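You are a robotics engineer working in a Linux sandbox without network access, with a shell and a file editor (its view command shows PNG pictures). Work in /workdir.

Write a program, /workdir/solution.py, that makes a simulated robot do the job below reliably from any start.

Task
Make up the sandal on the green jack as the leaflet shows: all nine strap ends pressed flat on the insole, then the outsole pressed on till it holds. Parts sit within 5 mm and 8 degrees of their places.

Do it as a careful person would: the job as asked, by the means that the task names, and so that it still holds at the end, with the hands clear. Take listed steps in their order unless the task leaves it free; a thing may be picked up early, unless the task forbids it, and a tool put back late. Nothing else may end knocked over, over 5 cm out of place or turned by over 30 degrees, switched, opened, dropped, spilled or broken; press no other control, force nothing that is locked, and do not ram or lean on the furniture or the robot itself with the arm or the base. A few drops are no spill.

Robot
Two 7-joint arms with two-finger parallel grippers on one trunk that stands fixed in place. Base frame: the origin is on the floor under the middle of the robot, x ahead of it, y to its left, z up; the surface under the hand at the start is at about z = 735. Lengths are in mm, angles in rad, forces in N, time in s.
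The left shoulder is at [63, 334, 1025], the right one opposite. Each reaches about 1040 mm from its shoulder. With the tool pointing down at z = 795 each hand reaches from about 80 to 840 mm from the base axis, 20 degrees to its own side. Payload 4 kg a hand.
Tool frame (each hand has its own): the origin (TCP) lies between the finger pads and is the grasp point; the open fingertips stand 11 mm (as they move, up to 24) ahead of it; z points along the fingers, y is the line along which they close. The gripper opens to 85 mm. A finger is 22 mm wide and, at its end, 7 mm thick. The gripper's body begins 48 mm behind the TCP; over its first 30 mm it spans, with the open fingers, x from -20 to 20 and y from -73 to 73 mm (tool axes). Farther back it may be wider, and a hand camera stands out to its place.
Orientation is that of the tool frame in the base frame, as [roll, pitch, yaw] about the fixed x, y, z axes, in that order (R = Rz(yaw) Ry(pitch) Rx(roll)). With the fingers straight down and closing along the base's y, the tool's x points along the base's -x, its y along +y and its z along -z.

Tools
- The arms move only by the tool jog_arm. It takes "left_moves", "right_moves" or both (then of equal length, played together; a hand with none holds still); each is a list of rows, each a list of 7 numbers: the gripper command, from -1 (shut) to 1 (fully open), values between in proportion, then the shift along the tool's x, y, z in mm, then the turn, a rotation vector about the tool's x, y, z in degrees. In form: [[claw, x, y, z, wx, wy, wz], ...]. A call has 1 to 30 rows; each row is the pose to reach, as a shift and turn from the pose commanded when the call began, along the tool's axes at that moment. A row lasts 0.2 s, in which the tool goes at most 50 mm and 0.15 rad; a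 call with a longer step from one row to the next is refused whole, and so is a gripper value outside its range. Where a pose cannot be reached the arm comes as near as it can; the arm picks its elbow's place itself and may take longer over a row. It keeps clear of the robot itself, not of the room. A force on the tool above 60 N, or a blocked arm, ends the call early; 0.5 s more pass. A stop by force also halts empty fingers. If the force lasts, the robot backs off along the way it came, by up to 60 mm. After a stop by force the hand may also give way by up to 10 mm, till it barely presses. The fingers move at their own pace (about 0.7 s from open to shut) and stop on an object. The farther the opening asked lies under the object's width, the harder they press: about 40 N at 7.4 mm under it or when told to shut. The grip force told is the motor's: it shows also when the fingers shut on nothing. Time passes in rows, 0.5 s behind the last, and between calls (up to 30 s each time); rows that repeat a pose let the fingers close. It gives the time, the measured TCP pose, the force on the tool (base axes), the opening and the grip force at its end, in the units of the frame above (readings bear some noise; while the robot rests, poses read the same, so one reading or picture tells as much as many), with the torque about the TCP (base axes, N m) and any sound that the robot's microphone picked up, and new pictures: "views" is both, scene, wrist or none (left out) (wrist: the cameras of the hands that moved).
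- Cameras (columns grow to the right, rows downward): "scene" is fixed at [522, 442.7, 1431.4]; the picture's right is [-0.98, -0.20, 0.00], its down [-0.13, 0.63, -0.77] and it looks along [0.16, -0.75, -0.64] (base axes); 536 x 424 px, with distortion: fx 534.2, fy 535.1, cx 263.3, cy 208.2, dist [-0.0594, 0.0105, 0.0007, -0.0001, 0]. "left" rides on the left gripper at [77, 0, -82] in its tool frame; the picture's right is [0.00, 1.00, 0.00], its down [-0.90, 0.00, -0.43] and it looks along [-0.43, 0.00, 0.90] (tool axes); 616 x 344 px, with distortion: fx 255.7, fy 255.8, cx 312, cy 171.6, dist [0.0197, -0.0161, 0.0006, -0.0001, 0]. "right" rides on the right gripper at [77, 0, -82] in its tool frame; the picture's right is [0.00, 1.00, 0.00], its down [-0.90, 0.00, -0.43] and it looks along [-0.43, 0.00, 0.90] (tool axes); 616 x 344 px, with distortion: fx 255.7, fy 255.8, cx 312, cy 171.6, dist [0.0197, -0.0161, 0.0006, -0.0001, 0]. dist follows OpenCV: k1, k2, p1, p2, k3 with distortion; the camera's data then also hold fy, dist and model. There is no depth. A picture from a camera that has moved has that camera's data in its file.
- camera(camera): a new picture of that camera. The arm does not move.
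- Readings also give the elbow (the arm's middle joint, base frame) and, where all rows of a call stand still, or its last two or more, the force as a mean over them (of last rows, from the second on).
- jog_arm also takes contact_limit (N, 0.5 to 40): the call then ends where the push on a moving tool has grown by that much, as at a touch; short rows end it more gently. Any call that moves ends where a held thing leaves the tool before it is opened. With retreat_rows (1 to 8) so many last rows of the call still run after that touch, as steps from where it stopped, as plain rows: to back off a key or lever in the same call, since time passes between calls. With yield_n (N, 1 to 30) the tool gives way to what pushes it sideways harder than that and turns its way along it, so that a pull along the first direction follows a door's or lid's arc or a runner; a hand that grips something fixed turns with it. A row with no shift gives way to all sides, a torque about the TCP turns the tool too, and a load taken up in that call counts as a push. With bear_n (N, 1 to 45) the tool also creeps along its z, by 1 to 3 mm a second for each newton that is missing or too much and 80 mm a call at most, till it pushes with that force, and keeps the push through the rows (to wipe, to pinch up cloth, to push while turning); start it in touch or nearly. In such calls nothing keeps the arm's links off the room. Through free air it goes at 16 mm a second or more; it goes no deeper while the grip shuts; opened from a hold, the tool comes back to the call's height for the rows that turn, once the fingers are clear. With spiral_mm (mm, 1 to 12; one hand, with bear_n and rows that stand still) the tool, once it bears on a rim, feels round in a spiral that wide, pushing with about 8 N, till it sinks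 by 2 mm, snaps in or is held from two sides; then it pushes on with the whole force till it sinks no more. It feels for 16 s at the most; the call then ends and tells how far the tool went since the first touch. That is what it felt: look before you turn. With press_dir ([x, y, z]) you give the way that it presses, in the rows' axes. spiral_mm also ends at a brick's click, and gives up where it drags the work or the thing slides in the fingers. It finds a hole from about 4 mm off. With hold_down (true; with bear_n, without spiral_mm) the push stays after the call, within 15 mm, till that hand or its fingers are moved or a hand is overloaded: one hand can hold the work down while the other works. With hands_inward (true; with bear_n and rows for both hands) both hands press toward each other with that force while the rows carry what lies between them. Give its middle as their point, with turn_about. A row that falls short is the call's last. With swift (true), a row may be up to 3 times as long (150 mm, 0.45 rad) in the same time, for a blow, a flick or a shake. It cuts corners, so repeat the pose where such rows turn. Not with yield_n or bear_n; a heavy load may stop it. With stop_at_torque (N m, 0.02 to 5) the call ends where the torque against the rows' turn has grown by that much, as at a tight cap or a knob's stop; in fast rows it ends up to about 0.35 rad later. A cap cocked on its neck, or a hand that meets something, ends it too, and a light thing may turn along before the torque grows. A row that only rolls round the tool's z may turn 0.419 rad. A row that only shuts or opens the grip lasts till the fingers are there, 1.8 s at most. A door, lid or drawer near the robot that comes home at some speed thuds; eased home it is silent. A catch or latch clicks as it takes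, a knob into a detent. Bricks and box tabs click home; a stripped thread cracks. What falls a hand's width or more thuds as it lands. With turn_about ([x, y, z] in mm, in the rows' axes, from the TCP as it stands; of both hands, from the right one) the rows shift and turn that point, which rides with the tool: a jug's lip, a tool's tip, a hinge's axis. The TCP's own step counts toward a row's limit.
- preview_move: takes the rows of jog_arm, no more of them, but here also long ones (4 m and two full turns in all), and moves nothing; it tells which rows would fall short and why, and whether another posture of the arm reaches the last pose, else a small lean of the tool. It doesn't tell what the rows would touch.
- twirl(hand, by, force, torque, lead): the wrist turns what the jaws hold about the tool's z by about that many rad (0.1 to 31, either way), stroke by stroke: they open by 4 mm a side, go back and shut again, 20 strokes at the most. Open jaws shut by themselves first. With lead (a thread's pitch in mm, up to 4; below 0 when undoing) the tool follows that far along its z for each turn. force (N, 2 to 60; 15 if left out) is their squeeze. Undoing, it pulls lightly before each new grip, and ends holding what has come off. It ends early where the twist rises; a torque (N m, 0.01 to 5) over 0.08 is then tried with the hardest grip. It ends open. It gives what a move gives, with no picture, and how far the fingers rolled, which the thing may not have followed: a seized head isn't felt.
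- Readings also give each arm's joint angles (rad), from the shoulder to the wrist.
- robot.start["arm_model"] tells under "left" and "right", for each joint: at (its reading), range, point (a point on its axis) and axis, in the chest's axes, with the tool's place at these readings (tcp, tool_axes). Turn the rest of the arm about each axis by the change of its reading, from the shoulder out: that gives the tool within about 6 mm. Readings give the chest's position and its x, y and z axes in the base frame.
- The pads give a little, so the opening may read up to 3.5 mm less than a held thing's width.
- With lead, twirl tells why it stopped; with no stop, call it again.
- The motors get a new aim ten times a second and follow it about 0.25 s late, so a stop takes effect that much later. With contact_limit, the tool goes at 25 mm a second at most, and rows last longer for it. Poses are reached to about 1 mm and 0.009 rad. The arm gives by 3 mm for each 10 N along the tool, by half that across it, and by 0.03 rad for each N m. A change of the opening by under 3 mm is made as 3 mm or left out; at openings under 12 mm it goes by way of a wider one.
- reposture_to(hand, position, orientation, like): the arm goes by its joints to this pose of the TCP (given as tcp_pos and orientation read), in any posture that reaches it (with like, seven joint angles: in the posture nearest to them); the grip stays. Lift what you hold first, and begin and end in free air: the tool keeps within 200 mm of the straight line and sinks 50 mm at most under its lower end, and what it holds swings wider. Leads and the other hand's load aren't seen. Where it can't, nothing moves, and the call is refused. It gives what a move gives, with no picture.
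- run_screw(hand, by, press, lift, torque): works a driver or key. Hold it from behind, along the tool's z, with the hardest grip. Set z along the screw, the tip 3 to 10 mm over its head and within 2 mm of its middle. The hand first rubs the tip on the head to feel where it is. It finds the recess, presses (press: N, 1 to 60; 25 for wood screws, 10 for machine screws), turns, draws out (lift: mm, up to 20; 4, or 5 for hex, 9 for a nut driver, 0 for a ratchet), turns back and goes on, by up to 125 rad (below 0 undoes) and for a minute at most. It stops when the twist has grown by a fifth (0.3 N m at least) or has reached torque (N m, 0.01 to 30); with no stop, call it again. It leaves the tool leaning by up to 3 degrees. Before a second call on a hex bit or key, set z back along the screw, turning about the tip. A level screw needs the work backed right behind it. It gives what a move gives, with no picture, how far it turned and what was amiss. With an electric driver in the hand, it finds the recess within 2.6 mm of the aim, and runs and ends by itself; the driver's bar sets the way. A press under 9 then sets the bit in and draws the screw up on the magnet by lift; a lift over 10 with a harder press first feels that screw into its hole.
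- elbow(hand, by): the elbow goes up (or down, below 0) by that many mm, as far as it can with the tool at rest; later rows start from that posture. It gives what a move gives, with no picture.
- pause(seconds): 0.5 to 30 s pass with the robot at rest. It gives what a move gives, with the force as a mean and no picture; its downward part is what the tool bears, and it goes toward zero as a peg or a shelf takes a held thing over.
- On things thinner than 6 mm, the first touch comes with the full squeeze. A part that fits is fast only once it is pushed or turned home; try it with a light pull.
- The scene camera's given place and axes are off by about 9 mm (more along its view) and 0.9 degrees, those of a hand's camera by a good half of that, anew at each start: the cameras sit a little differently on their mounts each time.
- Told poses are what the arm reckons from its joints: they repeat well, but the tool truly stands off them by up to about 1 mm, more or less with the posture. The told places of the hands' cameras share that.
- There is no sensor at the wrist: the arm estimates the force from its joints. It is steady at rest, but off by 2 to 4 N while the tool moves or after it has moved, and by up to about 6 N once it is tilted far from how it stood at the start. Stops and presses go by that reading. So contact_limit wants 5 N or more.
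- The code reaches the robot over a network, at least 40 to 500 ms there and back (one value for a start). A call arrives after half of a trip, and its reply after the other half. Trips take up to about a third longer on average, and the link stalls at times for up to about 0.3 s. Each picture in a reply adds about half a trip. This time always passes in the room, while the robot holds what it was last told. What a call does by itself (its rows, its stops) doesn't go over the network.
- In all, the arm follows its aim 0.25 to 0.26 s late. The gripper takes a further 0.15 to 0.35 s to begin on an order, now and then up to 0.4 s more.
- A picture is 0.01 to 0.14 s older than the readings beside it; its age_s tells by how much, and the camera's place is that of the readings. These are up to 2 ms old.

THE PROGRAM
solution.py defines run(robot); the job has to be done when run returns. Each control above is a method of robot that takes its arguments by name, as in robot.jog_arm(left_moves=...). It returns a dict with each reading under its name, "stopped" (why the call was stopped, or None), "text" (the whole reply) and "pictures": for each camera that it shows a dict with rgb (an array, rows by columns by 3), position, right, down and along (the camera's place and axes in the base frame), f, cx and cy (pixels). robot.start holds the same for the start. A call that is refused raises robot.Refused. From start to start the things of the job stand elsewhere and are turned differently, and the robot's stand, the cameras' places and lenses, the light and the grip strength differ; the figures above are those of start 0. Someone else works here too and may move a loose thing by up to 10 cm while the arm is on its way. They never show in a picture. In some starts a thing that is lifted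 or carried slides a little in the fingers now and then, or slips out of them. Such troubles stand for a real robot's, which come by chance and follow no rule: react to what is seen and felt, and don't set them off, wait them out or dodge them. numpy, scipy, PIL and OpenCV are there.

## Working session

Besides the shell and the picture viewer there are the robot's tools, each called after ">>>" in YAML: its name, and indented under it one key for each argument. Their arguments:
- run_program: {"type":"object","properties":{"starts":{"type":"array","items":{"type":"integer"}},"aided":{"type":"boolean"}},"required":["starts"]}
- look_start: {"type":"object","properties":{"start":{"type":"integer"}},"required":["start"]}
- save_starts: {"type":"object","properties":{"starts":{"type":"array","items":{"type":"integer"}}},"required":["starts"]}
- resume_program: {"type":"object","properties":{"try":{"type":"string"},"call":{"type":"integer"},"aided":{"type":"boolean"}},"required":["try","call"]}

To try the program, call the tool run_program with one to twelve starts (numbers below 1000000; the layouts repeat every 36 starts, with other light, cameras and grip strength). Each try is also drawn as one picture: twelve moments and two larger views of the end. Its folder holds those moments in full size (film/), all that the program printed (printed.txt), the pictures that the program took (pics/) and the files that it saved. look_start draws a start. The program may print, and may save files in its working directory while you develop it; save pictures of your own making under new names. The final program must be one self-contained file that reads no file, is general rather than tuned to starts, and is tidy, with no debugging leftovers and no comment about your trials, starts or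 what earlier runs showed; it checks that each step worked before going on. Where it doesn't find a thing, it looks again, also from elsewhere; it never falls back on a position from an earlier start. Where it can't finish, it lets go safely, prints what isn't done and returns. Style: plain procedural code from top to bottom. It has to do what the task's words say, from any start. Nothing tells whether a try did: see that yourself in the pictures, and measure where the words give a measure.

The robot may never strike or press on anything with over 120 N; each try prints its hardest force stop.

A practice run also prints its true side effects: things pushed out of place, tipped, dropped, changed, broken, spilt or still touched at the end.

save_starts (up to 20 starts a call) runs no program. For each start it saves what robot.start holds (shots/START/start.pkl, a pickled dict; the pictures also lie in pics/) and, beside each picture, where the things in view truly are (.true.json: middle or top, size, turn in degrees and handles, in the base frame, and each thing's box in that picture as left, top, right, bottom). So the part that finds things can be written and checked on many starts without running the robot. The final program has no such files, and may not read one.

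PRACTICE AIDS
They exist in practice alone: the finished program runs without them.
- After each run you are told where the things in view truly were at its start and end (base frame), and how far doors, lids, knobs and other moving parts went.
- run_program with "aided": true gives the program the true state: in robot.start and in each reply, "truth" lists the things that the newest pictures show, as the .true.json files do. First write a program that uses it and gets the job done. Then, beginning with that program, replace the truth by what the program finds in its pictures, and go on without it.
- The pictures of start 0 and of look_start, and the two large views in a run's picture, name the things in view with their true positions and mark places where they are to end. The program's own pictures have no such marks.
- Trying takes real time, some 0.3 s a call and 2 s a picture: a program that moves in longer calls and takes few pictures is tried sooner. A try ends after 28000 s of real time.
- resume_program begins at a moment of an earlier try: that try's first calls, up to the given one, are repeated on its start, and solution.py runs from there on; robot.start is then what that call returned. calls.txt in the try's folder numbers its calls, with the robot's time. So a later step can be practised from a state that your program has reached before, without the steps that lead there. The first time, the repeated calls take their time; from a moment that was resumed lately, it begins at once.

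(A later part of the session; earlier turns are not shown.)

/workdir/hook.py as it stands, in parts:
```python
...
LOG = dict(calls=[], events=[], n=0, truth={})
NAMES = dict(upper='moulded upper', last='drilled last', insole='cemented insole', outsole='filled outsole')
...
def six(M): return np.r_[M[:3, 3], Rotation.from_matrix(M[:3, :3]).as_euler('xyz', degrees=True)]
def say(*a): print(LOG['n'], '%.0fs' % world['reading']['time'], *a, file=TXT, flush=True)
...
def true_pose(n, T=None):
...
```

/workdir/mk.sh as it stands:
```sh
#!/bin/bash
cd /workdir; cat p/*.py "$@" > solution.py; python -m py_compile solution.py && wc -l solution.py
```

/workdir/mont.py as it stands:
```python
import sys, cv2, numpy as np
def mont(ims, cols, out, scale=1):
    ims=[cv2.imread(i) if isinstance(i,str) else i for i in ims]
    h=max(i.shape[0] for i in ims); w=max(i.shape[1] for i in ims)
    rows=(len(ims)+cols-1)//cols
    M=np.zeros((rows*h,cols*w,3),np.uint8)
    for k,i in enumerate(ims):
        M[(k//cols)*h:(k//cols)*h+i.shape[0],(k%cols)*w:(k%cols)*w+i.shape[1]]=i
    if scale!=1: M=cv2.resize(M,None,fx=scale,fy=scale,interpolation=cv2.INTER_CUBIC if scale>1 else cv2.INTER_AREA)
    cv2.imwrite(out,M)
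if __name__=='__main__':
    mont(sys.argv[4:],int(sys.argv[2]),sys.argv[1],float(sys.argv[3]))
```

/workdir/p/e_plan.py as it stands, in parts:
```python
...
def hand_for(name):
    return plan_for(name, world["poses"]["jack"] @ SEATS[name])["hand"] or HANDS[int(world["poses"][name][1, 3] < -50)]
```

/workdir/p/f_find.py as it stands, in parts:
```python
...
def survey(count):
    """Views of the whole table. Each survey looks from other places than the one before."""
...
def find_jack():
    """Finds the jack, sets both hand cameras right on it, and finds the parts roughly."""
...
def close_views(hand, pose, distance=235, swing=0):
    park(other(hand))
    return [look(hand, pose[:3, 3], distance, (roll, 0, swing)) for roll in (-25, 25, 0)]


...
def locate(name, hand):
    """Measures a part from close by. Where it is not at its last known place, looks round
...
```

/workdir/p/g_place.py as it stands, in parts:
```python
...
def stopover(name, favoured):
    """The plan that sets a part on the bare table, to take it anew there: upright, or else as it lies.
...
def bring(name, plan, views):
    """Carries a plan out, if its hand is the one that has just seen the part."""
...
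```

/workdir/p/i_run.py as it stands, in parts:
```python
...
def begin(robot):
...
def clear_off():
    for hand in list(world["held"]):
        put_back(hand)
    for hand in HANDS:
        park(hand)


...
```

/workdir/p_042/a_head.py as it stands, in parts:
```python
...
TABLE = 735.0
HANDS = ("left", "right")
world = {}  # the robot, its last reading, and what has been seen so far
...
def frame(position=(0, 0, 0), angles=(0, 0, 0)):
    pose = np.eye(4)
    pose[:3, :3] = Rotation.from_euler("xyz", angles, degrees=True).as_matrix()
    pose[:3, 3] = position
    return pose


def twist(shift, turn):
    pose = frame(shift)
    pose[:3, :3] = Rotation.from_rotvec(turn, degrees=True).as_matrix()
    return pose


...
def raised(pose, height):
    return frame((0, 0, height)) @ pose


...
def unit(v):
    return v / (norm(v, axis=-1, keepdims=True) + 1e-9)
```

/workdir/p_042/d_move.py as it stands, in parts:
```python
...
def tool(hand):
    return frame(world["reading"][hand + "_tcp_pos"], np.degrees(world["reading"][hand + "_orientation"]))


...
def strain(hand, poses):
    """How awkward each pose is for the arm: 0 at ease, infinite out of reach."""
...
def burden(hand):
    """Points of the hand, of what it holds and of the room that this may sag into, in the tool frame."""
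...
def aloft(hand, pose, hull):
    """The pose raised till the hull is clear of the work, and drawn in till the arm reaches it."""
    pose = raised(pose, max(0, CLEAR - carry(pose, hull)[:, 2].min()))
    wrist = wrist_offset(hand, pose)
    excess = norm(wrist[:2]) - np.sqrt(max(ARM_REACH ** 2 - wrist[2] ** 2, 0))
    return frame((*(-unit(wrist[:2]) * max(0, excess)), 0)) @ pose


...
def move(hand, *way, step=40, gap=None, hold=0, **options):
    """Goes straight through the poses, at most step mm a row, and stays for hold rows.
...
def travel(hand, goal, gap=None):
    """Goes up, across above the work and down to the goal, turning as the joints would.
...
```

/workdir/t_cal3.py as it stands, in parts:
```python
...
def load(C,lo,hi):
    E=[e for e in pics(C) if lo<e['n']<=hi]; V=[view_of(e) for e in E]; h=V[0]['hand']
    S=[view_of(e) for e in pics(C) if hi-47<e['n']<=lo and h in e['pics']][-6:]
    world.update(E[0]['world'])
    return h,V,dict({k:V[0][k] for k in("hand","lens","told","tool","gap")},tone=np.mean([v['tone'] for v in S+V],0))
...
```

```bash
cd /workdir && sed -n 48,70p runs/046_start3024/calls.txt | tr '\n' ';'; echo; sed -n 48,90p runs/046_start3028/calls.txt | tr '\n' ';'; echo; ls runs/046_start3028/pics | grep png | tr '\n' ' '; echo; ls runs/046_start3024/pics | grep png | tr '\n' ' '; ls runs/046_start3024/film; cat p/b_shapes.py
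```

```text
48 125.5 s jog_arm;49 125.7 s camera;50 129.1 s jog_arm;51 129.3 s camera;52 131.7 s jog_arm;53 131.9 s camera;54 136.9 s jog_arm;55 137.1 s camera;56 138.5 s jog_arm;57 140.7 s jog_arm;58 143.0 s jog_arm;59 144.4 s jog_arm;60 145.9 s jog_arm;61 148.0 s jog_arm;62 148.2 s camera;63 150.8 s jog_arm;64 157.1 s jog_arm;65 158.7 s jog_arm;66 160.8 s jog_arm;67 162.2 s jog_arm;68 166.7 s jog_arm;69 166.9 s camera;70 170.7 s jog_arm;
48 127.2 s jog_arm;49 132.8 s jog_arm;50 132.9 s camera;51 134.0 s jog_arm;52 137.1 s jog_arm;53 137.2 s camera;54 139.5 s jog_arm;55 139.7 s camera;56 148.3 s jog_arm;57 148.5 s camera;58 149.9 s jog_arm;59 152.0 s jog_arm;60 154.5 s jog_arm;61 156.0 s jog_arm;62 157.6 s jog_arm;63 159.1 s jog_arm;64 159.3 s camera;65 162.4 s jog_arm;66 164.1 s jog_arm;67 166.3 s jog_arm;68 167.8 s jog_arm;69 171.3 s jog_arm;70 171.5 s camera;71 174.6 s jog_arm;72 174.7 s camera;73 176.9 s jog_arm;74 177.1 s camera;75 183.1 s jog_arm;76 185.2 s jog_arm;77 185.4 s camera;78 188.1 s jog_arm;79 188.2 s camera;80 190.9 s jog_arm;81 191.1 s camera;82 194.3 s jog_arm;83 194.5 s camera;84 197.1 s jog_arm;85 197.3 s camera;86 199.5 s jog_arm;87 199.8 s camera;88 203.6 s jog_arm;89 206.9 s jog_arm;90 207.1 s camera;
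000_left.png 000_right.png 000_scene.png 007_right.png 009_right.png 012_right.png 014_right.png 017_right.png 019_right.png 023_left.png 026_left.png 028_left.png 031_left.png 033_left.png 036_left.png 038_left.png 042_left.png 046_left.png 049_left.png 053_right.png 056_right.png 060_right.png 063_right.png 067_left.png 071_left.png 073_left.png 076_left.png 084_left.png 091_left.png 093_left.png 096_left.png 099_right.png 102_right.png 104_right.png 106_right.png 108_right.png 111_right.png 114_left.png 116_left.png 119_left.png 121_left.png 124_left.png 126_left.png 129_left.png 131_left.png 133_left.png 137_right.png 139_right.png 141_right.png 143_right.png 145_right.png 148_right.png 151_left.png 153_left.png 155_left.png 158_left.png 160_left.png 162_left.png 164_left.png 166_left.png 169_left.png 172_right.png 174_right.png 176_right.png 179_right.png 181_right.png 183_right.png 186_left.png 189_left.png 191_left.png 193_left.png 195_left.png 197_left.png 199_left.png 202_left.png 204_left.png 207_right.png 209_right.png 211_right.png 214_right.png 216_right.png 218_right.png 221_left.png 223_left.png 226_left.png 228_left.png 230_left.png 232_left.png 234_left.png 236_left.png 238_left.png 243_right.png 245_right.png 247_right.png 249_right.png 251_right.png 254_right.png 257_left.png 259_left.png 261_left.png 263_left.png 265_left.png 267_left.png 
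000_left.png 000_right.png 000_scene.png 007_right.png 009_right.png 012_right.png 014_right.png 017_right.png 019_right.png 023_left.png 026_left.png 028_left.png 031_left.png 033_left.png 035_left.png 038_left.png 040_left.png 044_left.png 047_left.png 051_right.png 054_right.png 058_right.png 061_right.png 064_right.png 066_right.png 068_right.png 071_right.png 079_right.png 088_right.png 090_right.png 092_right.png 095_right.png 097_right.png 099_right.png 101_right.png 104_right.png 106_right.png 110_left.png 112_left.png 114_left.png 116_left.png 118_left.png 121_left.png 125_right.png 127_right.png 129_right.png 132_right.png 134_right.png 136_right.png 138_right.png 140_right.png 143_right.png 146_left.png 148_left.png 150_left.png 153_left.png 155_left.png 157_left.png 161_right.png 163_right.png 165_right.png 168_right.png 170_right.png 172_right.png 174_right.png 176_right.png 178_right.png 182_left.png 184_left.png 186_left.png 188_left.png 191_left.png 194_left.png 199_right.png 201_right.png 203_right.png 205_right.png 207_right.png 209_right.png 212_right.png 214_right.png 216_right.png 219_left.png 221_left.png 223_left.png 226_left.png 228_left.png 230_left.png 233_right.png 236_right.png 238_right.png 240_right.png 242_right.png 244_right.png 246_right.png 248_right.png 250_right.png 254_left.png 256_left.png 258_left.png 260_left.png 262_left.png 264_left.png 00_0s.png
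01_22s.png
02_46s.png
03_73s.png
04_103s.png
05_144s.png
06_191s.png
07_228s.png
08_286s.png
09_337s.png
10_422s.png
11_474s.png
# ------------------------------------------------------------------------------ shapes
# A shape has edges (point and tangent), a skin (mesh lines with normals, for the outlines of
# round parts), a voxel grid of its material with the distances to it, some points of its
# hull, and spots that show its colour.

ROOM = 15  # distances are told up to this

JACK_BOXES = [
    (-88.4, 88.4, -43.7, 43.7, 0, 14), (-71.8, 16.3, -28.5, 28.5, 14, 49.8),
    (-44.4, -2.9, -29, -23.2, 49.8, 56.7), (-44.4, -2.9, 23.2, 29, 49.8, 56.7),
    (-68.5, -61, -17.8, 17.8, 49.8, 56.7), (41.3, 54.7, -11.6, 11.6, 14, 73.1),
    (30.3, 41.9, -42.7, -36.3, 14, 105.4), (30.3, 41.9, 36.3, 42.7, 14, 105.4)]
JACK_BOLT = [80.2, 35.9, 17.7, 5.0]
HAND_BOXES = [(-20, 20, -42, 42, -98, -48), (-12, 12, -70, 70, -90, -55), (-56, -20, -15, 15, -118, -79),
              (38, 102, -16, 16, -120, -76), (38, 86, -48, 48, -170, -140)]
FINGER_LINES = [
    [(-10.5, 42.6, -22), (-10.5, 42.6, 4)], [(-6, 42.5, 11.5), (6, 42.5, 11.5)],
    [(11, 44.2, -24), (11, 44.2, 8)], [(11, 49.3, -24), (11, 49.3, -8)], [(11, 43.5, 8.6), (11, 48, 8.6)]]
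PAD_TINT = (1.045, 1.0, 0.92)  # of the finger pads over a wooden top

# An outline is its heel x, its toe x, and values of y round it from the toe on.
SOLE = [-71.3, 71.7, 7.2, 14.9, 20.7, 24.7, 27.3, 29.0, 29.3, 26.2, 20.6, 18.2, 20.2, 21.4, 19.9, 16.9, 12.6, 6.8,
        -0.3, -7.5, -13.2, -17.4, -20.5, -22.5, -23.2, -23.6, -25.8, -28.9, -29.6, -26.0, -19.9, -13.4, -7.1, -0.5]
LAST_LEVELS = [-31.5, -14, 0, 12, 24, 31.5]
LAST_CONE = [
    [-56.4, 3.8, -1.4, 6.4, 9.8, 11.6, 11.7, 11.3, 9.7, 5.6, -1.5, -8.3, -11.5, -12.8, -12.9, -12.6, -11.9, -8.9],
    [-63.7, 13.5, -0.1, 11.4, 16.2, 18.2, 18.8, 17.9, 14.5, 9.2, -0.4, -10.5, -16.4, -19.2, -20.0, -20.6, -18.3, -12.1],
    [-69.2, 36.6, 0.9, 14.5, 20.9, 22.5, 21.9, 22.3, 19.3, 12.4, -0.2, -13.3, -20.5, -24.0, -25.0, -25.2, -21.8, -13.6],
    [-72.2, 65.7, 6.8, 19.9, 26.0, 26.9, 17.7, 17.6, 19.9, 12.3, -0.6, -13.1, -20.9, -22.9, -26.0, -29.3, -21.9, -7.8]]
LAST_INSETS = [-0.5, 2.2]
INSOLE_RIM = [0.3, 12.0]
OUTSOLE_LEVELS = [-7, -6.9, -3, 0, 3, 5.5, 6.9, 7]
OUTSOLE_INSETS = [10, 5, -1, -3.5, -3.9, -2.9, -1, 5]

CUP_LEVELS = [-33.9, -22.4, -11.0]
CUP_RINGS = [
    [[5.2, 1.3], [1.6, 10.5], [-10.3, 17.1], [-26.9, 18.6], [-44.0, 16.3], [-56.2, 11.2],
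     [-60.1, 1.6], [-56.4, -7.6], [-44.4, -13.5], [-27.4, -14.4], [-10.3, -13.5], [1.6, -7.7]],
    [[14.8, 1.6], [9.6, 13.8], [-5.9, 21.7], [-26.5, 23.2], [-46.7, 20.1], [-60.9, 12.2],
     [-66.2, 1.1], [-61.0, -9.5], [-46.5, -17.2], [-26.6, -21.4], [-5.9, -19.0], [9.6, -11.0]],
    [[18.3, 1.2], [12.9, 17.5], [-3.8, 27.0], [-26.5, 26.4], [-48.3, 26.0], [-65.6, 15.8],
     [-70.5, 1.8], [-66.3, -12.2], [-50.4, -22.6], [-26.6, -26.0], [-2.6, -23.9], [12.6, -14.5]]]
VAMP_RIM = [[-1.7, -27.3], [20.5, -30.2], [40.6, -26.1], [55.1, -18.1], [70.5, -2.9], [72.4, 10.2],
            [69.3, 22.7], [51.0, 32.3], [31.2, 34.6], [17.4, 33.5], [-2.6, 25.4]]
VAMP_REAR = [[3.0, -26.0, 3.8], [12.0, -20.5, 0.8], [25.0, -10.6, -2.9], [28.3, 2.0, -0.4],
             [24.9, 13.3, -1.9], [12.0, 23.1, -0.4], [2.2, 26.3, 4.1]]
VAMP_KEEL = [[45.3, 3.7, 1.3], [62.5, 8.5, 5.6]]
VAMP_TOP, FOLD_Z = 17.0, 34.5
# Straps in the leaflet's order: x and y of the fold, outward heading, width, end's length, foot z.
STRAPS = [(10.1, 33.9, 90, 12.3, 14.3, 14.5), (33, 34, 87, 12.3, 14.3, 14.5), (56.9, 30, 71, 12.3, 14.3, 14.5),
          (72.7, 9.7, 0, 12.3, 14.3, 14.5), (60, -13.6, -50, 12.3, 14.3, 14.5), (40, -26.5, -65, 12.3, 14.3, 14.5),
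          (17.2, -30.6, -90, 12.3, 14.3, 14.5), (-26.2, -25.3, -90, 14.4, 17.7, -13), (-26.1, 28, 90, 14.4, 17.7, -13)]


def line(a, b, spacing=3.0):
    a, b = np.array(a, float), np.array(b, float)
    n = max(1, round(norm(b - a) / spacing))
    return np.c_[a + np.outer((np.arange(n) + 0.5) / n, b - a), np.tile(unit(b - a), (n, 1))]


def curve(points, closed=True):
    along = np.roll(points, -1, 0) - np.roll(points, 1, 0) if closed else np.gradient(points, axis=0)
    return np.c_[points, unit(along)]


def spline(knots, n, closed=False):
    knots = np.array(knots, float)
    if closed:
        loop = np.concatenate([knots, knots[:1]])
        return CubicSpline(np.arange(len(loop)), loop, bc_type="periodic")(np.arange(n) * len(knots) / n)
    return CubicSpline(np.arange(len(knots)), knots)(np.linspace(0, len(knots) - 1, n))


def circle(x, y, z, radius, n):
    a = np.arange(n) * 2 * np.pi / n
    return curve(np.c_[x + radius * np.cos(a), y + radius * np.sin(a), np.full(n, z)])


def outline(numbers, z, n):
    heel, toe = numbers[:2]
    x = (heel + toe) / 2 + (toe - heel) / 2 * np.cos(np.arange(n) * 2 * np.pi / n)
    return np.c_[x, spline(numbers[2:], n, True), np.full(n, z)]


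def inset(points, by, closed=True):
    return points + by * np.cross((0, 0, 1), curve(points, closed)[:, 3:])


def skin_of(net):
    normals = unit(np.cross(np.gradient(net, axis=1), np.gradient(net, axis=0)))
    return np.concatenate([net, normals], -1)


def mesh_lines(net):
    """Pairs of neighbouring points of a net, with their normals."""
    skin = skin_of(net)
    return np.concatenate([np.stack(pair, 2).reshape(-1, 2, 6)
                           for pair in ((skin[1:], skin[:-1]), (skin[::2, 1:], skin[::2, :-1]))])


def loft_fill(net):
    """Material inside a stack of outlines."""
    net = np.array([inset(ring, 0.8) for ring in net[1:-1]])
    across = np.roll(net[:, ::-1], 1, 1)
    return np.concatenate([net + (across - net) * u for u in np.linspace(0, 0.5, 40)]).reshape(-1, 3)


def box_edges(x0, x1, y0, y1, z0, z1):
    corners = [(x0, y0), (x1, y0), (x1, y1), (x0, y1), (x0, y0)]
    edges = [line((*a, z), (*b, z), 5) for a, b in zip(corners, corners[1:]) for z in (z0, z1)]
    return np.vstack(edges + [line((*a, z0), (*a, z1), 6) for a in corners[:4]])


def box_fill(*box):
    steps = [np.arange(low + 0.7, high - 0.5, 0.9) for low, high in zip(box[::2], box[1::2])]
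    return np.stack(np.meshgrid(*steps), -1).reshape(-1, 3)


def box_hull(box, spacing):
    steps = [np.linspace(low, high, 2 + int((high - low) / spacing)) for low, high in zip(box[::2], box[1::2])]
    points = np.stack(np.meshgrid(*steps), -1).reshape(-1, 3)
    return points[((points == box[::2]) | (points == box[1::2])).any(1)]


def make_shape(edges, fill, skin=np.zeros((0, 2, 6)), colour=None, spots=None):
    corner = fill.min(0) - ROOM
    cells = np.round(fill - corner).astype(int)
    grid = np.zeros(cells.max(0) + ROOM + 1, bool)
    grid[tuple(cells.T)] = True
    distance = distance_transform_edt(~grid).astype(np.float32)
    hull = np.argwhere(distance == 1) + corner
    return dict(edges=np.vstack(edges), skin=skin, grid=grid, corner=corner, distance=distance,
                hull=hull[::1 + len(hull) // 700], colour=colour, spots=spots)


def jack_shape():
    x, y, z, radius = JACK_BOLT
    bolts = [circle(a * x, b * y, z, radius, 10) for a in (-1, 1) for b in (-1, 1)]
    spots = np.array([(x, y, 50 if x < 16 else 14) for x in (-50, -40, -10, 5, 62, 70) for y in (-16, 0, 16)])
    return make_shape([box_edges(*box) for box in JACK_BOXES] + bolts,
                      np.vstack([box_fill(*box) for box in JACK_BOXES]), colour="green", spots=spots)


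def last_shape():
    def net(n, levels):
        rings = [outline(numbers, z, n) for numbers, z in zip(LAST_CONE, LAST_LEVELS)]
        rings += [inset(outline(SOLE, z, n), by) for by, z in zip(LAST_INSETS, LAST_LEVELS[4:])]
        return PchipInterpolator(LAST_LEVELS, rings)(np.linspace(LAST_LEVELS[0], LAST_LEVELS[-1], levels))

    coarse = net(120, 30)
    return make_shape([curve(coarse[-1]), curve(coarse[0])[::3]], loft_fill(net(300, 75)), mesh_lines(coarse),
                      "wood", inset(coarse[-1], 8)[::5])


def insole_shape():
    top = outline(SOLE, 2, 90)
    return make_shape([curve(inset(top, by)) for by in INSOLE_RIM],
                      loft_fill([outline(SOLE, z, 300) for z in range(-2, 3)]),
                      colour="yellow", spots=inset(top, 6.5)[::3])


def outsole_shape(squeeze=1.0):
    def net(n, levels):
        rings = [inset(outline(SOLE, z, n), np.interp(z, OUTSOLE_LEVELS, OUTSOLE_INSETS)) for z in levels]
        return np.array(rings) * (1, squeeze, 1)

    return make_shape([np.zeros((0, 6))], loft_fill(net(300, np.linspace(-7, 7, 17))),
                      mesh_lines(net(120, OUTSOLE_LEVELS)), "white", net(30, [7])[0])


def strap_axes(strap):
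    """Fold point, outward direction and crosswise direction of a strap."""
    x, y, heading = strap[:3]
    out = np.array([np.cos(np.radians(heading)), np.sin(np.radians(heading)), 0])
    return np.array([x, y, FOLD_Z]), out, np.cross((0, 0, 1), out)


def strap_end(strap, flat):
    """From the fold to the tip of a strap's end, lying flat or standing open."""
    return strap[4] * (-strap_axes(strap)[1] if flat else 0.574 * strap_axes(strap)[1] + (0, 0, 0.819))


def end_edges(strap, flat):
    hinge, _, across = strap_axes(strap)
    tip, half = hinge + strap_end(strap, flat), across * strap[3] / 2
    corners = [hinge - half, tip - 0.7 * half, tip + 0.7 * half, hinge + half]
    return np.vstack([line(a, b, 2.5) for a, b in zip(corners, corners[1:])])


def upper_shape(folded=()):
    def cup(n, levels):
        return spline([np.c_[spline(ring, n, True), np.full(n, z)] for ring, z in zip(CUP_RINGS, CUP_LEVELS)], levels)

    def vamp(n, m):
        sides = spline(rim, 2 * n - 1)
        right, left = sides[:n, None], sides[::-1][:n, None]
        keel = spline([rear[4], *VAMP_KEEL, rim[5]], n)[:, None]
        u, middle = np.linspace(0, np.pi, m)[:, None], (right + left) / 2
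        net = middle + (right - left) / 2 * np.cos(u) + (keel - middle) * np.sin(u) ** 0.8
        return (net + (spline(rear, m) - net[0]) * np.linspace(1, 0, n)[:, None, None] ** 3)[:-1]

    rim = np.c_[VAMP_RIM, np.full(len(VAMP_RIM), VAMP_TOP)]
    rear = np.vstack([rim[0], VAMP_REAR, rim[-1]])
    low, high = cup(72, 2)
    edges = [curve(high), curve(inset(high, 1.6)), curve(low)[::2], curve(inset(low, 1.6))[::2],
             curve(spline(rim, 60), False), curve(inset(spline(rim, 60), 1.9, False), False),
             curve(spline(rear, 30), False)]
    walls = np.vstack([*skin_of(cup(400, 50)), *skin_of(vamp(130, 200)[:, ::-1])])
    fill, spots = [walls[:, :3] - depth * walls[:, 3:] for depth in (0.7, 1.4)], []
    u, v = [a.reshape(-1, 1) for a in np.meshgrid(np.linspace(0, 1, 70), np.linspace(-0.9, 0.9, 22))]
    for strap in STRAPS:
        hinge, out, across = strap_axes(strap)
        half, foot = across * strap[3] / 2, np.array([*hinge[:2], strap[5]])
        end = strap_end(strap, strap in folded)
        edges += [line(p - half, p + half, 4) for p in (foot, hinge)] + [end_edges(strap, strap in folded)]
        edges += [line(foot + side, hinge + side, 3.5) for side in (-half, half)]
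        for thick, up in ((-0.4 * out, 0), (0.4 * out, 1.0 * (strap in folded))):
            fill += [foot + (hinge - foot) * u + v * half + thick,
                     hinge + end * u + v * half * (1 - 0.3 * u) + thick + (0, 0, up)]
        spots += [(foot + hinge) / 2, (foot + 4 * hinge) / 5]
    skin = np.vstack([mesh_lines(cup(60, 10)), mesh_lines(vamp(20, 24)[:, ::-1])])
    return make_shape(edges, np.vstack(fill), skin, "pale", np.array(spots))
```

```bash
cd /workdir && python -c "
import cv2,numpy as np
def m(d,ns): return [cv2.imread(f'runs/{d}/pics/{n}.png') for n in ns]
a=m('046_start3024',['071_right','079_right','092_right']); b=m('046_start3028',['076_left','084_left','096_left'])
cv2.imwrite('v.png',np.hstack([np.vstack(a),np.vstack(b)]))"
grep -h "leaves\|left the\|thud" runs/04*/log.txt | cut -c1-220 | head -40
```

```text
151 348s    place/bring/lay/hover/travel right stop: row 3 (right hand): the held thing left the tool; the commanded pose  sound: None F [0.9, 1.9, 0.7] at [648.0, -446.6, 907.9] gap 38.4
203 474s    place/bring/lay right stop: row 4 (right hand): the held thing left the tool; the commanded pose  sound: None F [0.9, 1.8, 12.8] at [444.7, -104.9, 808.4] gap 8.1
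285 652s    place/bring/put_back/travel left stop: row 14 (left hand): the held thing left the tool; the commanded pose  sound: None F [0.0, 0.8, -0.2] at [378.3, -43.3, 941.9] gap 42.0
125 276s    place/bring/lay right stop: row 4 (right hand): the held thing left the tool; the commanded pose  sound: None F [-0.9, 2.5, -2.1] at [640.3, -388.3, 803.8] gap 0.0
144 314s    place/bring/lay right stop: row 4 (right hand): the held thing left the tool; the commanded pose  sound: None F [0.1, -1.7, 2.4] at [638.7, -363.2, 803.6] gap 0.0
276 496s    place/bring/lay right stop: row 4 (right hand): the held thing left the tool; the commanded pose  sound: None F [-1.5, -1.3, 1.5] at [329.6, -161.5, 829.8] gap 34.8
315 612s    bond/bring/lay left stop: row 5 (left hand): the held thing left the tool; the commanded pose i sound: None F [-0.4, -0.8, 0.0] at [358.7, -169.1, 842.9] gap 40.3
724 1447s    bond/place/bring/lift/hover/travel right stop: row 3 (right hand): the held thing left the tool; the commanded pose  sound: None F [-0.6, -1.0, 0.4] at [434.6, -115.5, 883.4] gap 40.0
```

View /workdir/v.png

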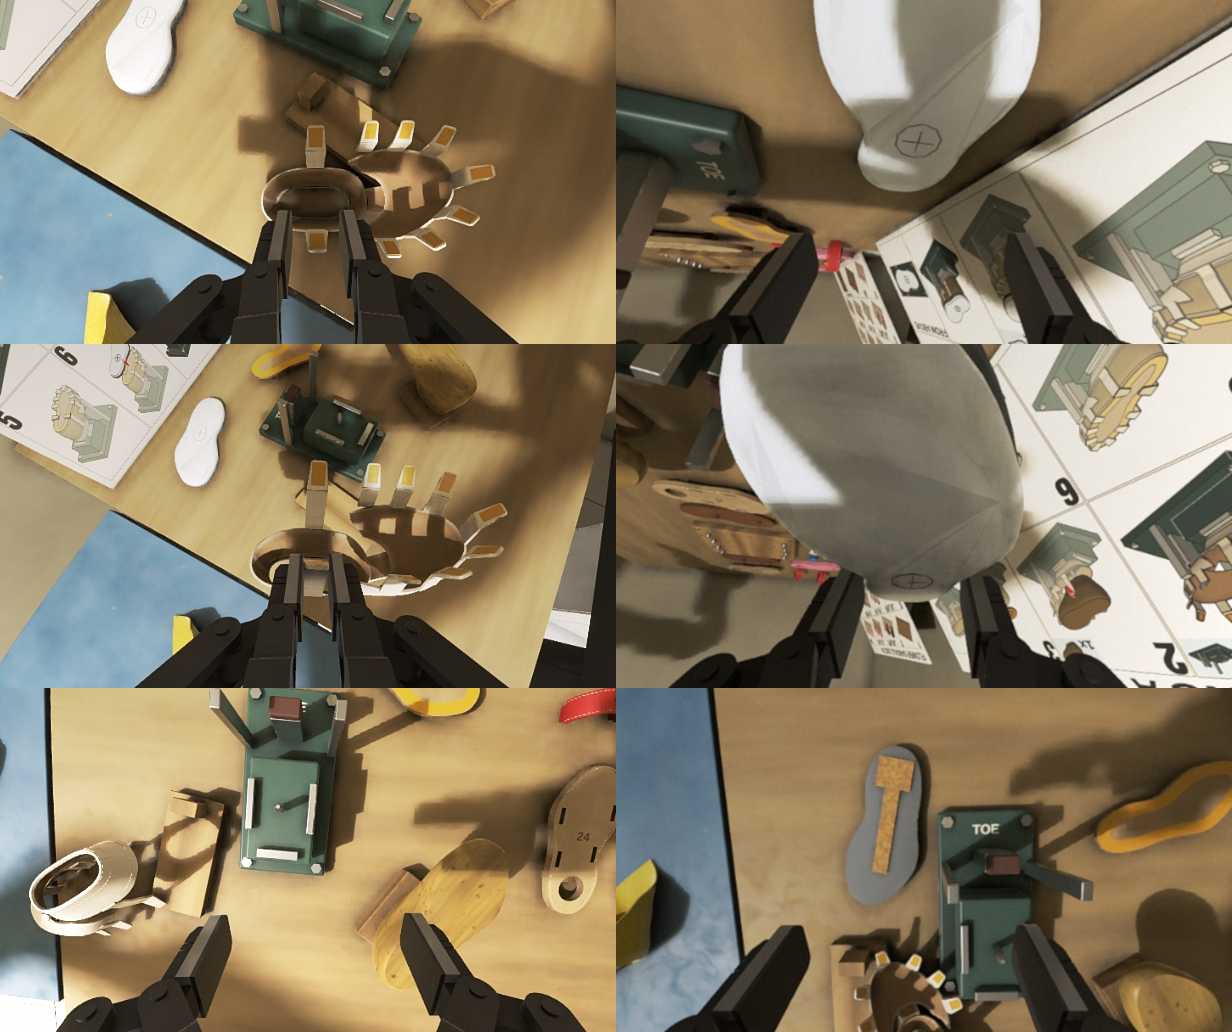

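```bash
cd /workdir && cp -r p p_046 && cat rv.py; ls *.py; ls runs | tail -50 | tr '\n' ' '; python - <<'E'
import json,glob
f=glob.glob('shots/3/pics/*scene*.true.json')[0]
d=json.load(open(f))
for t in (d if isinstance(d,list) else d.get('things',d)):
    print(t['name'],t.get('centre'),t.get('size'))
E
```

```text
import glob,pickle,time,sys,os
for f in sorted(glob.glob('/workdir/p/[a-h]_*.py')): exec(compile(open(f).read(),f,'exec'))
from mont import mont
np.set_printoptions(precision=1,suppress=True,linewidth=190)
def six(M): return np.r_[M[:3,3],Rotation.from_matrix(M[:3,:3]).as_euler('xyz',degrees=True)]
NAMES=dict(upper='moulded upper',last='drilled last',insole='cemented insole',outsole='filled outsole')
ORD='first second third fourth fifth sixth seventh eighth ninth'.split()
def shapes(): world['shapes']=dict(jack=jack_shape(),upper=upper_shape(),last=last_shape(),insole=insole_shape(),outsole=outsole_shape())
def true_pose(T,n):
    if NAMES[n] not in T: return None
    t=T[NAMES[n]]; M=frame(t['centre'],(0,0,t['yaw']))
    if n=='upper':
        A=[(0,0,0)];B=[t['centre']]
        for o,s in zip(ORD,STRAPS):
            if o+' strap end' in T: A.append((s[0],s[1],34.5)); B.append(T[o+' strap end']['pivot'])
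        if len(A)>3:
            A,B=np.array(A),np.array(B); M[:3,:3]=Rotation.align_vectors(B-B.mean(0),A-A.mean(0))[0].as_matrix(); M[:3,3]=B.mean(0)-M[:3,:3]@A.mean(0)
    return M
def calls(r): return pickle.load(open(glob.glob(f'/workdir/runs/{r}*/calls.pkl')[0],'rb'))
def rgb(e): return cv2.imdecode(list(e['pics'].values())[0]['rgb'],1)
def view_of(e):
    world.update(e['world']); world['reading']=e['reading']; h,p=list(e['pics'].items())[0]
    return make_view(h,dict(p,rgb=rgb(e)),e['reading'][h+'_finger_gap'])
def pics(C,key=''): return [e for e in C if 'pics' in e and key in e['where']]
def bright(im): return np.clip(255*(im/(np.percentile(im,99.5)+1))**.8,0,255).astype(np.uint8)
def plain(E,cols=3,scale=.7,out='v/a.png'):
    ims=[]
    for e in E:
        im=bright(rgb(e)[:,:,::-1]).copy(); cv2.putText(im,f"{e['n']} {e['where'][-28:]}",(5,22),0,.7,(0,0,255),2); ims.append(im)
    mont(ims,cols,out,scale)
def draw(view,things,C,half,out=450,lab='',others=(),dots=True):
    uv,l=project(view,np.array(C,float)); r=half*256/l[2]; s=out/(2*r); M=np.array([[s,0,out/2-s*uv[0]],[0,s,out/2-s*uv[1]]])
    im=cv2.warpAffine(view['tone'][:,:,::-1].copy(),M,(out,out),flags=cv2.INTER_CUBIC); im=(np.maximum(im,0)/12)**2-4; im=bright(np.maximum(im,0))
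    if dots: fr=cv2.warpAffine(open_pixels(view),M,(out,out)); im[fr==0,0]=120
    for sh,P in things if dots else ():
        for u in edge_pixels(view,carry(P,edges_seen(sh,P,eye_of(view)[:3,3],others)))[1]*s+M[:,2]:
            if abs(u).max()<3000: cv2.circle(im,(int(u[0]*16),int(u[1]*16)),13,(255,0,255),-1,cv2.LINE_AA,4)
    cv2.putText(im,str(lab),(5,22),0,.7,(0,0,255),2); return im
def rd(e,h):
    r=e['reply']; return r.get(h+'_tcp_pos'),r.get(h+'_force'),r.get(h+'_finger_gap'),r.get(h+'_grasp_force'),(r['stopped'] or '')[:70]
shapes(); world['gains']=dict.fromkeys(HANDS,np.ones(3))
ba.py
calall.py
cam.py
cl.py
dl.py
e1.py
e2.py
e3.py
ed.py
final_046.py
fit.py
hook.py
hook2.py
kin.py
lib0.py
lint.py
mcal.py
mjack.py
mklay.py
mlast.py
mlast2.py
mont.py
mupper.py
off.py
plantest.py
refit.py
res.py
resume.py
rv.py
solution.py
sv.py
t.py
t1.py
t2.py
t3.py
t4.py
t4s.py
t5.py
t6.py
t7.py
t_cal.py
t_cal2.py
t_cal3.py
t_cal4.py
t_cal5.py
t_cross.py
t_cross2.py
t_cross3.py
t_fill.py
t_last.py
t_lay.py
t_out.py
t_post.py
t_pred.py
t_press.py
t_press2.py
t_push.py
t_rose.py
t_slip.py
t_wb.py
t_wb2.py
t_wb3.py
t_wb4.py
truth.py
tt.py
x.py
039_start1019 039_start1020 039_start1021 039_start1022 040_start1014 040_start1016 040_start1019 040_start1021 041_start1014 041_start1016 041_start1019 041_start1021 042_start2031 042_start2032 042_start2033 042_start2034 042_start2035 042_start2036 042_start2037 042_start2038 042_start2039 042_start2040 042_start2041 042_start2042 043_start2034 044_start2034 045_start2034 045_start2036 045_start2040 045_start2043 045_start2044 045_start2045 045_start2046 045_start2047 045_start2048 045_start2049 045_start2050 045_start2051 046_start3024 046_start3025 046_start3026 046_start3027 046_start3028 046_start3029 046_start3030 046_start3031 046_start3032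 046_start3033 046_start3034 046_start3035 moulded upper [444.0, -80.0, 769.0] [148.0, 73.0, 69.0]
drilled last [531.0, -241.0, 786.0] [145.0, 60.0, 63.0]
cemented insole [741.0, -267.0, 749.0] [143.0, 59.0, 4.0]
filled outsole [785.0, -11.0, 742.0] [151.0, 67.0, 14.0]
second strap end [486.0, -52.0, 810.0] None
third strap end [509.0, -63.0, 810.0] None
first strap end [464.0, -46.0, 810.0] None
ninth strap end [428.0, -41.0, 811.0] None
fourth strap end [521.0, -91.0, 810.0] None
fifth strap end [500.0, -113.0, 810.0] None
sixth strap end [476.0, -121.0, 810.0] None
seventh strap end [451.0, -119.0, 810.0] None
eighth strap end [411.0, -103.0, 811.0] None
toe rest [507.0, -5.0, 753.0] [125.0, 56.0, 36.0]
peg block [510.0, -251.0, 753.0] [85.0, 50.0, 36.0]
left footbed [616.0, -412.0, 750.0] [151.0, 67.0, 7.0]
```

```bash
cd /workdir && cat > drop.py <<'E'


# ===== practice: tumbled drops =====
_lay = lay
TODO = {}
RNG = None
def tumble(hand, seat, least):
    name, hold = world['held'][hand]
    here = tool(hand) @ hold
    hull = burden(hand)
    for _ in range(400):
        u = RNG.uniform(0.05, 0.8)
        P = frame(here[:3, 3] * (1 - u) + seat[:3, 3] * u); P[2, 3] = TABLE
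        P[:3, :3] = Rotation.random(random_state=RNG).as_matrix()
        T = aloft(hand, P @ inv(hold), hull)
        if least[0] < np.degrees(np.arccos(P[2, 2])) < least[1] and T[2, 2] < 0.1 and strain(hand, [T])[0] < 1: break
    else: say('no tumble'); T = tool(hand)
    say('TUMBLE', name, six(T @ hold))
    travel(hand, T)
    g = world['grip'][hand]
    move(hand, gap=85, hold=5)
    move(hand, raised(T, 40) @ frame((0, 0, -40)))
    if T[2, 2] > -0.5:
        ax = unit(np.cross(T[:3, 2], (0, 0, -1))); Q = tool(hand)
        move(hand, twist(Q[:3, 3], ax * 40) @ frame(-Q[:3, 3]) @ Q, hold=2)
    move(hand, gap=(g + 1) * 42.5, hold=5)
def lay(hand, seat):
    global RNG
    if RNG is None: RNG = np.random.default_rng(int(abs(world['mount']['left']).sum() * 1e4 + world['robot'].start['right_tcp_pos'][0] * 10) % 100000)
    name = world['held'][hand][0]
    if name in TODO:
        tumble(hand, seat, TODO.pop(name)); return False
    return _lay(hand, seat)
E
cat > x.py <<'E'
def _run(robot):
    begin(robot); find_jack()
    for name in ('insole', 'outsole', 'upper'):
        TODO[name] = (115, 180)
        hand = hand_for(name)
        for _ in range(3):
            views = locate(name, hand)
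            plan = stopover(name, views[0]['hand']); hand = plan['hand']
            bring(name, plan, views)
            if name not in TODO: break
    survey(0)
    for name in ('insole', 'outsole', 'upper'):
        T = [true_pose(name, e['truth']) for e in LOG['calls'][-40:] if 'truth' in e and NAMES[name] in e['truth']]
        if T: close_views(HANDS[int(T[-1][1, 3] < -50)], T[-1])
    clear_off()
E
./mk.sh hook.py drop.py x.py
```

```text
1635 solution.py
```

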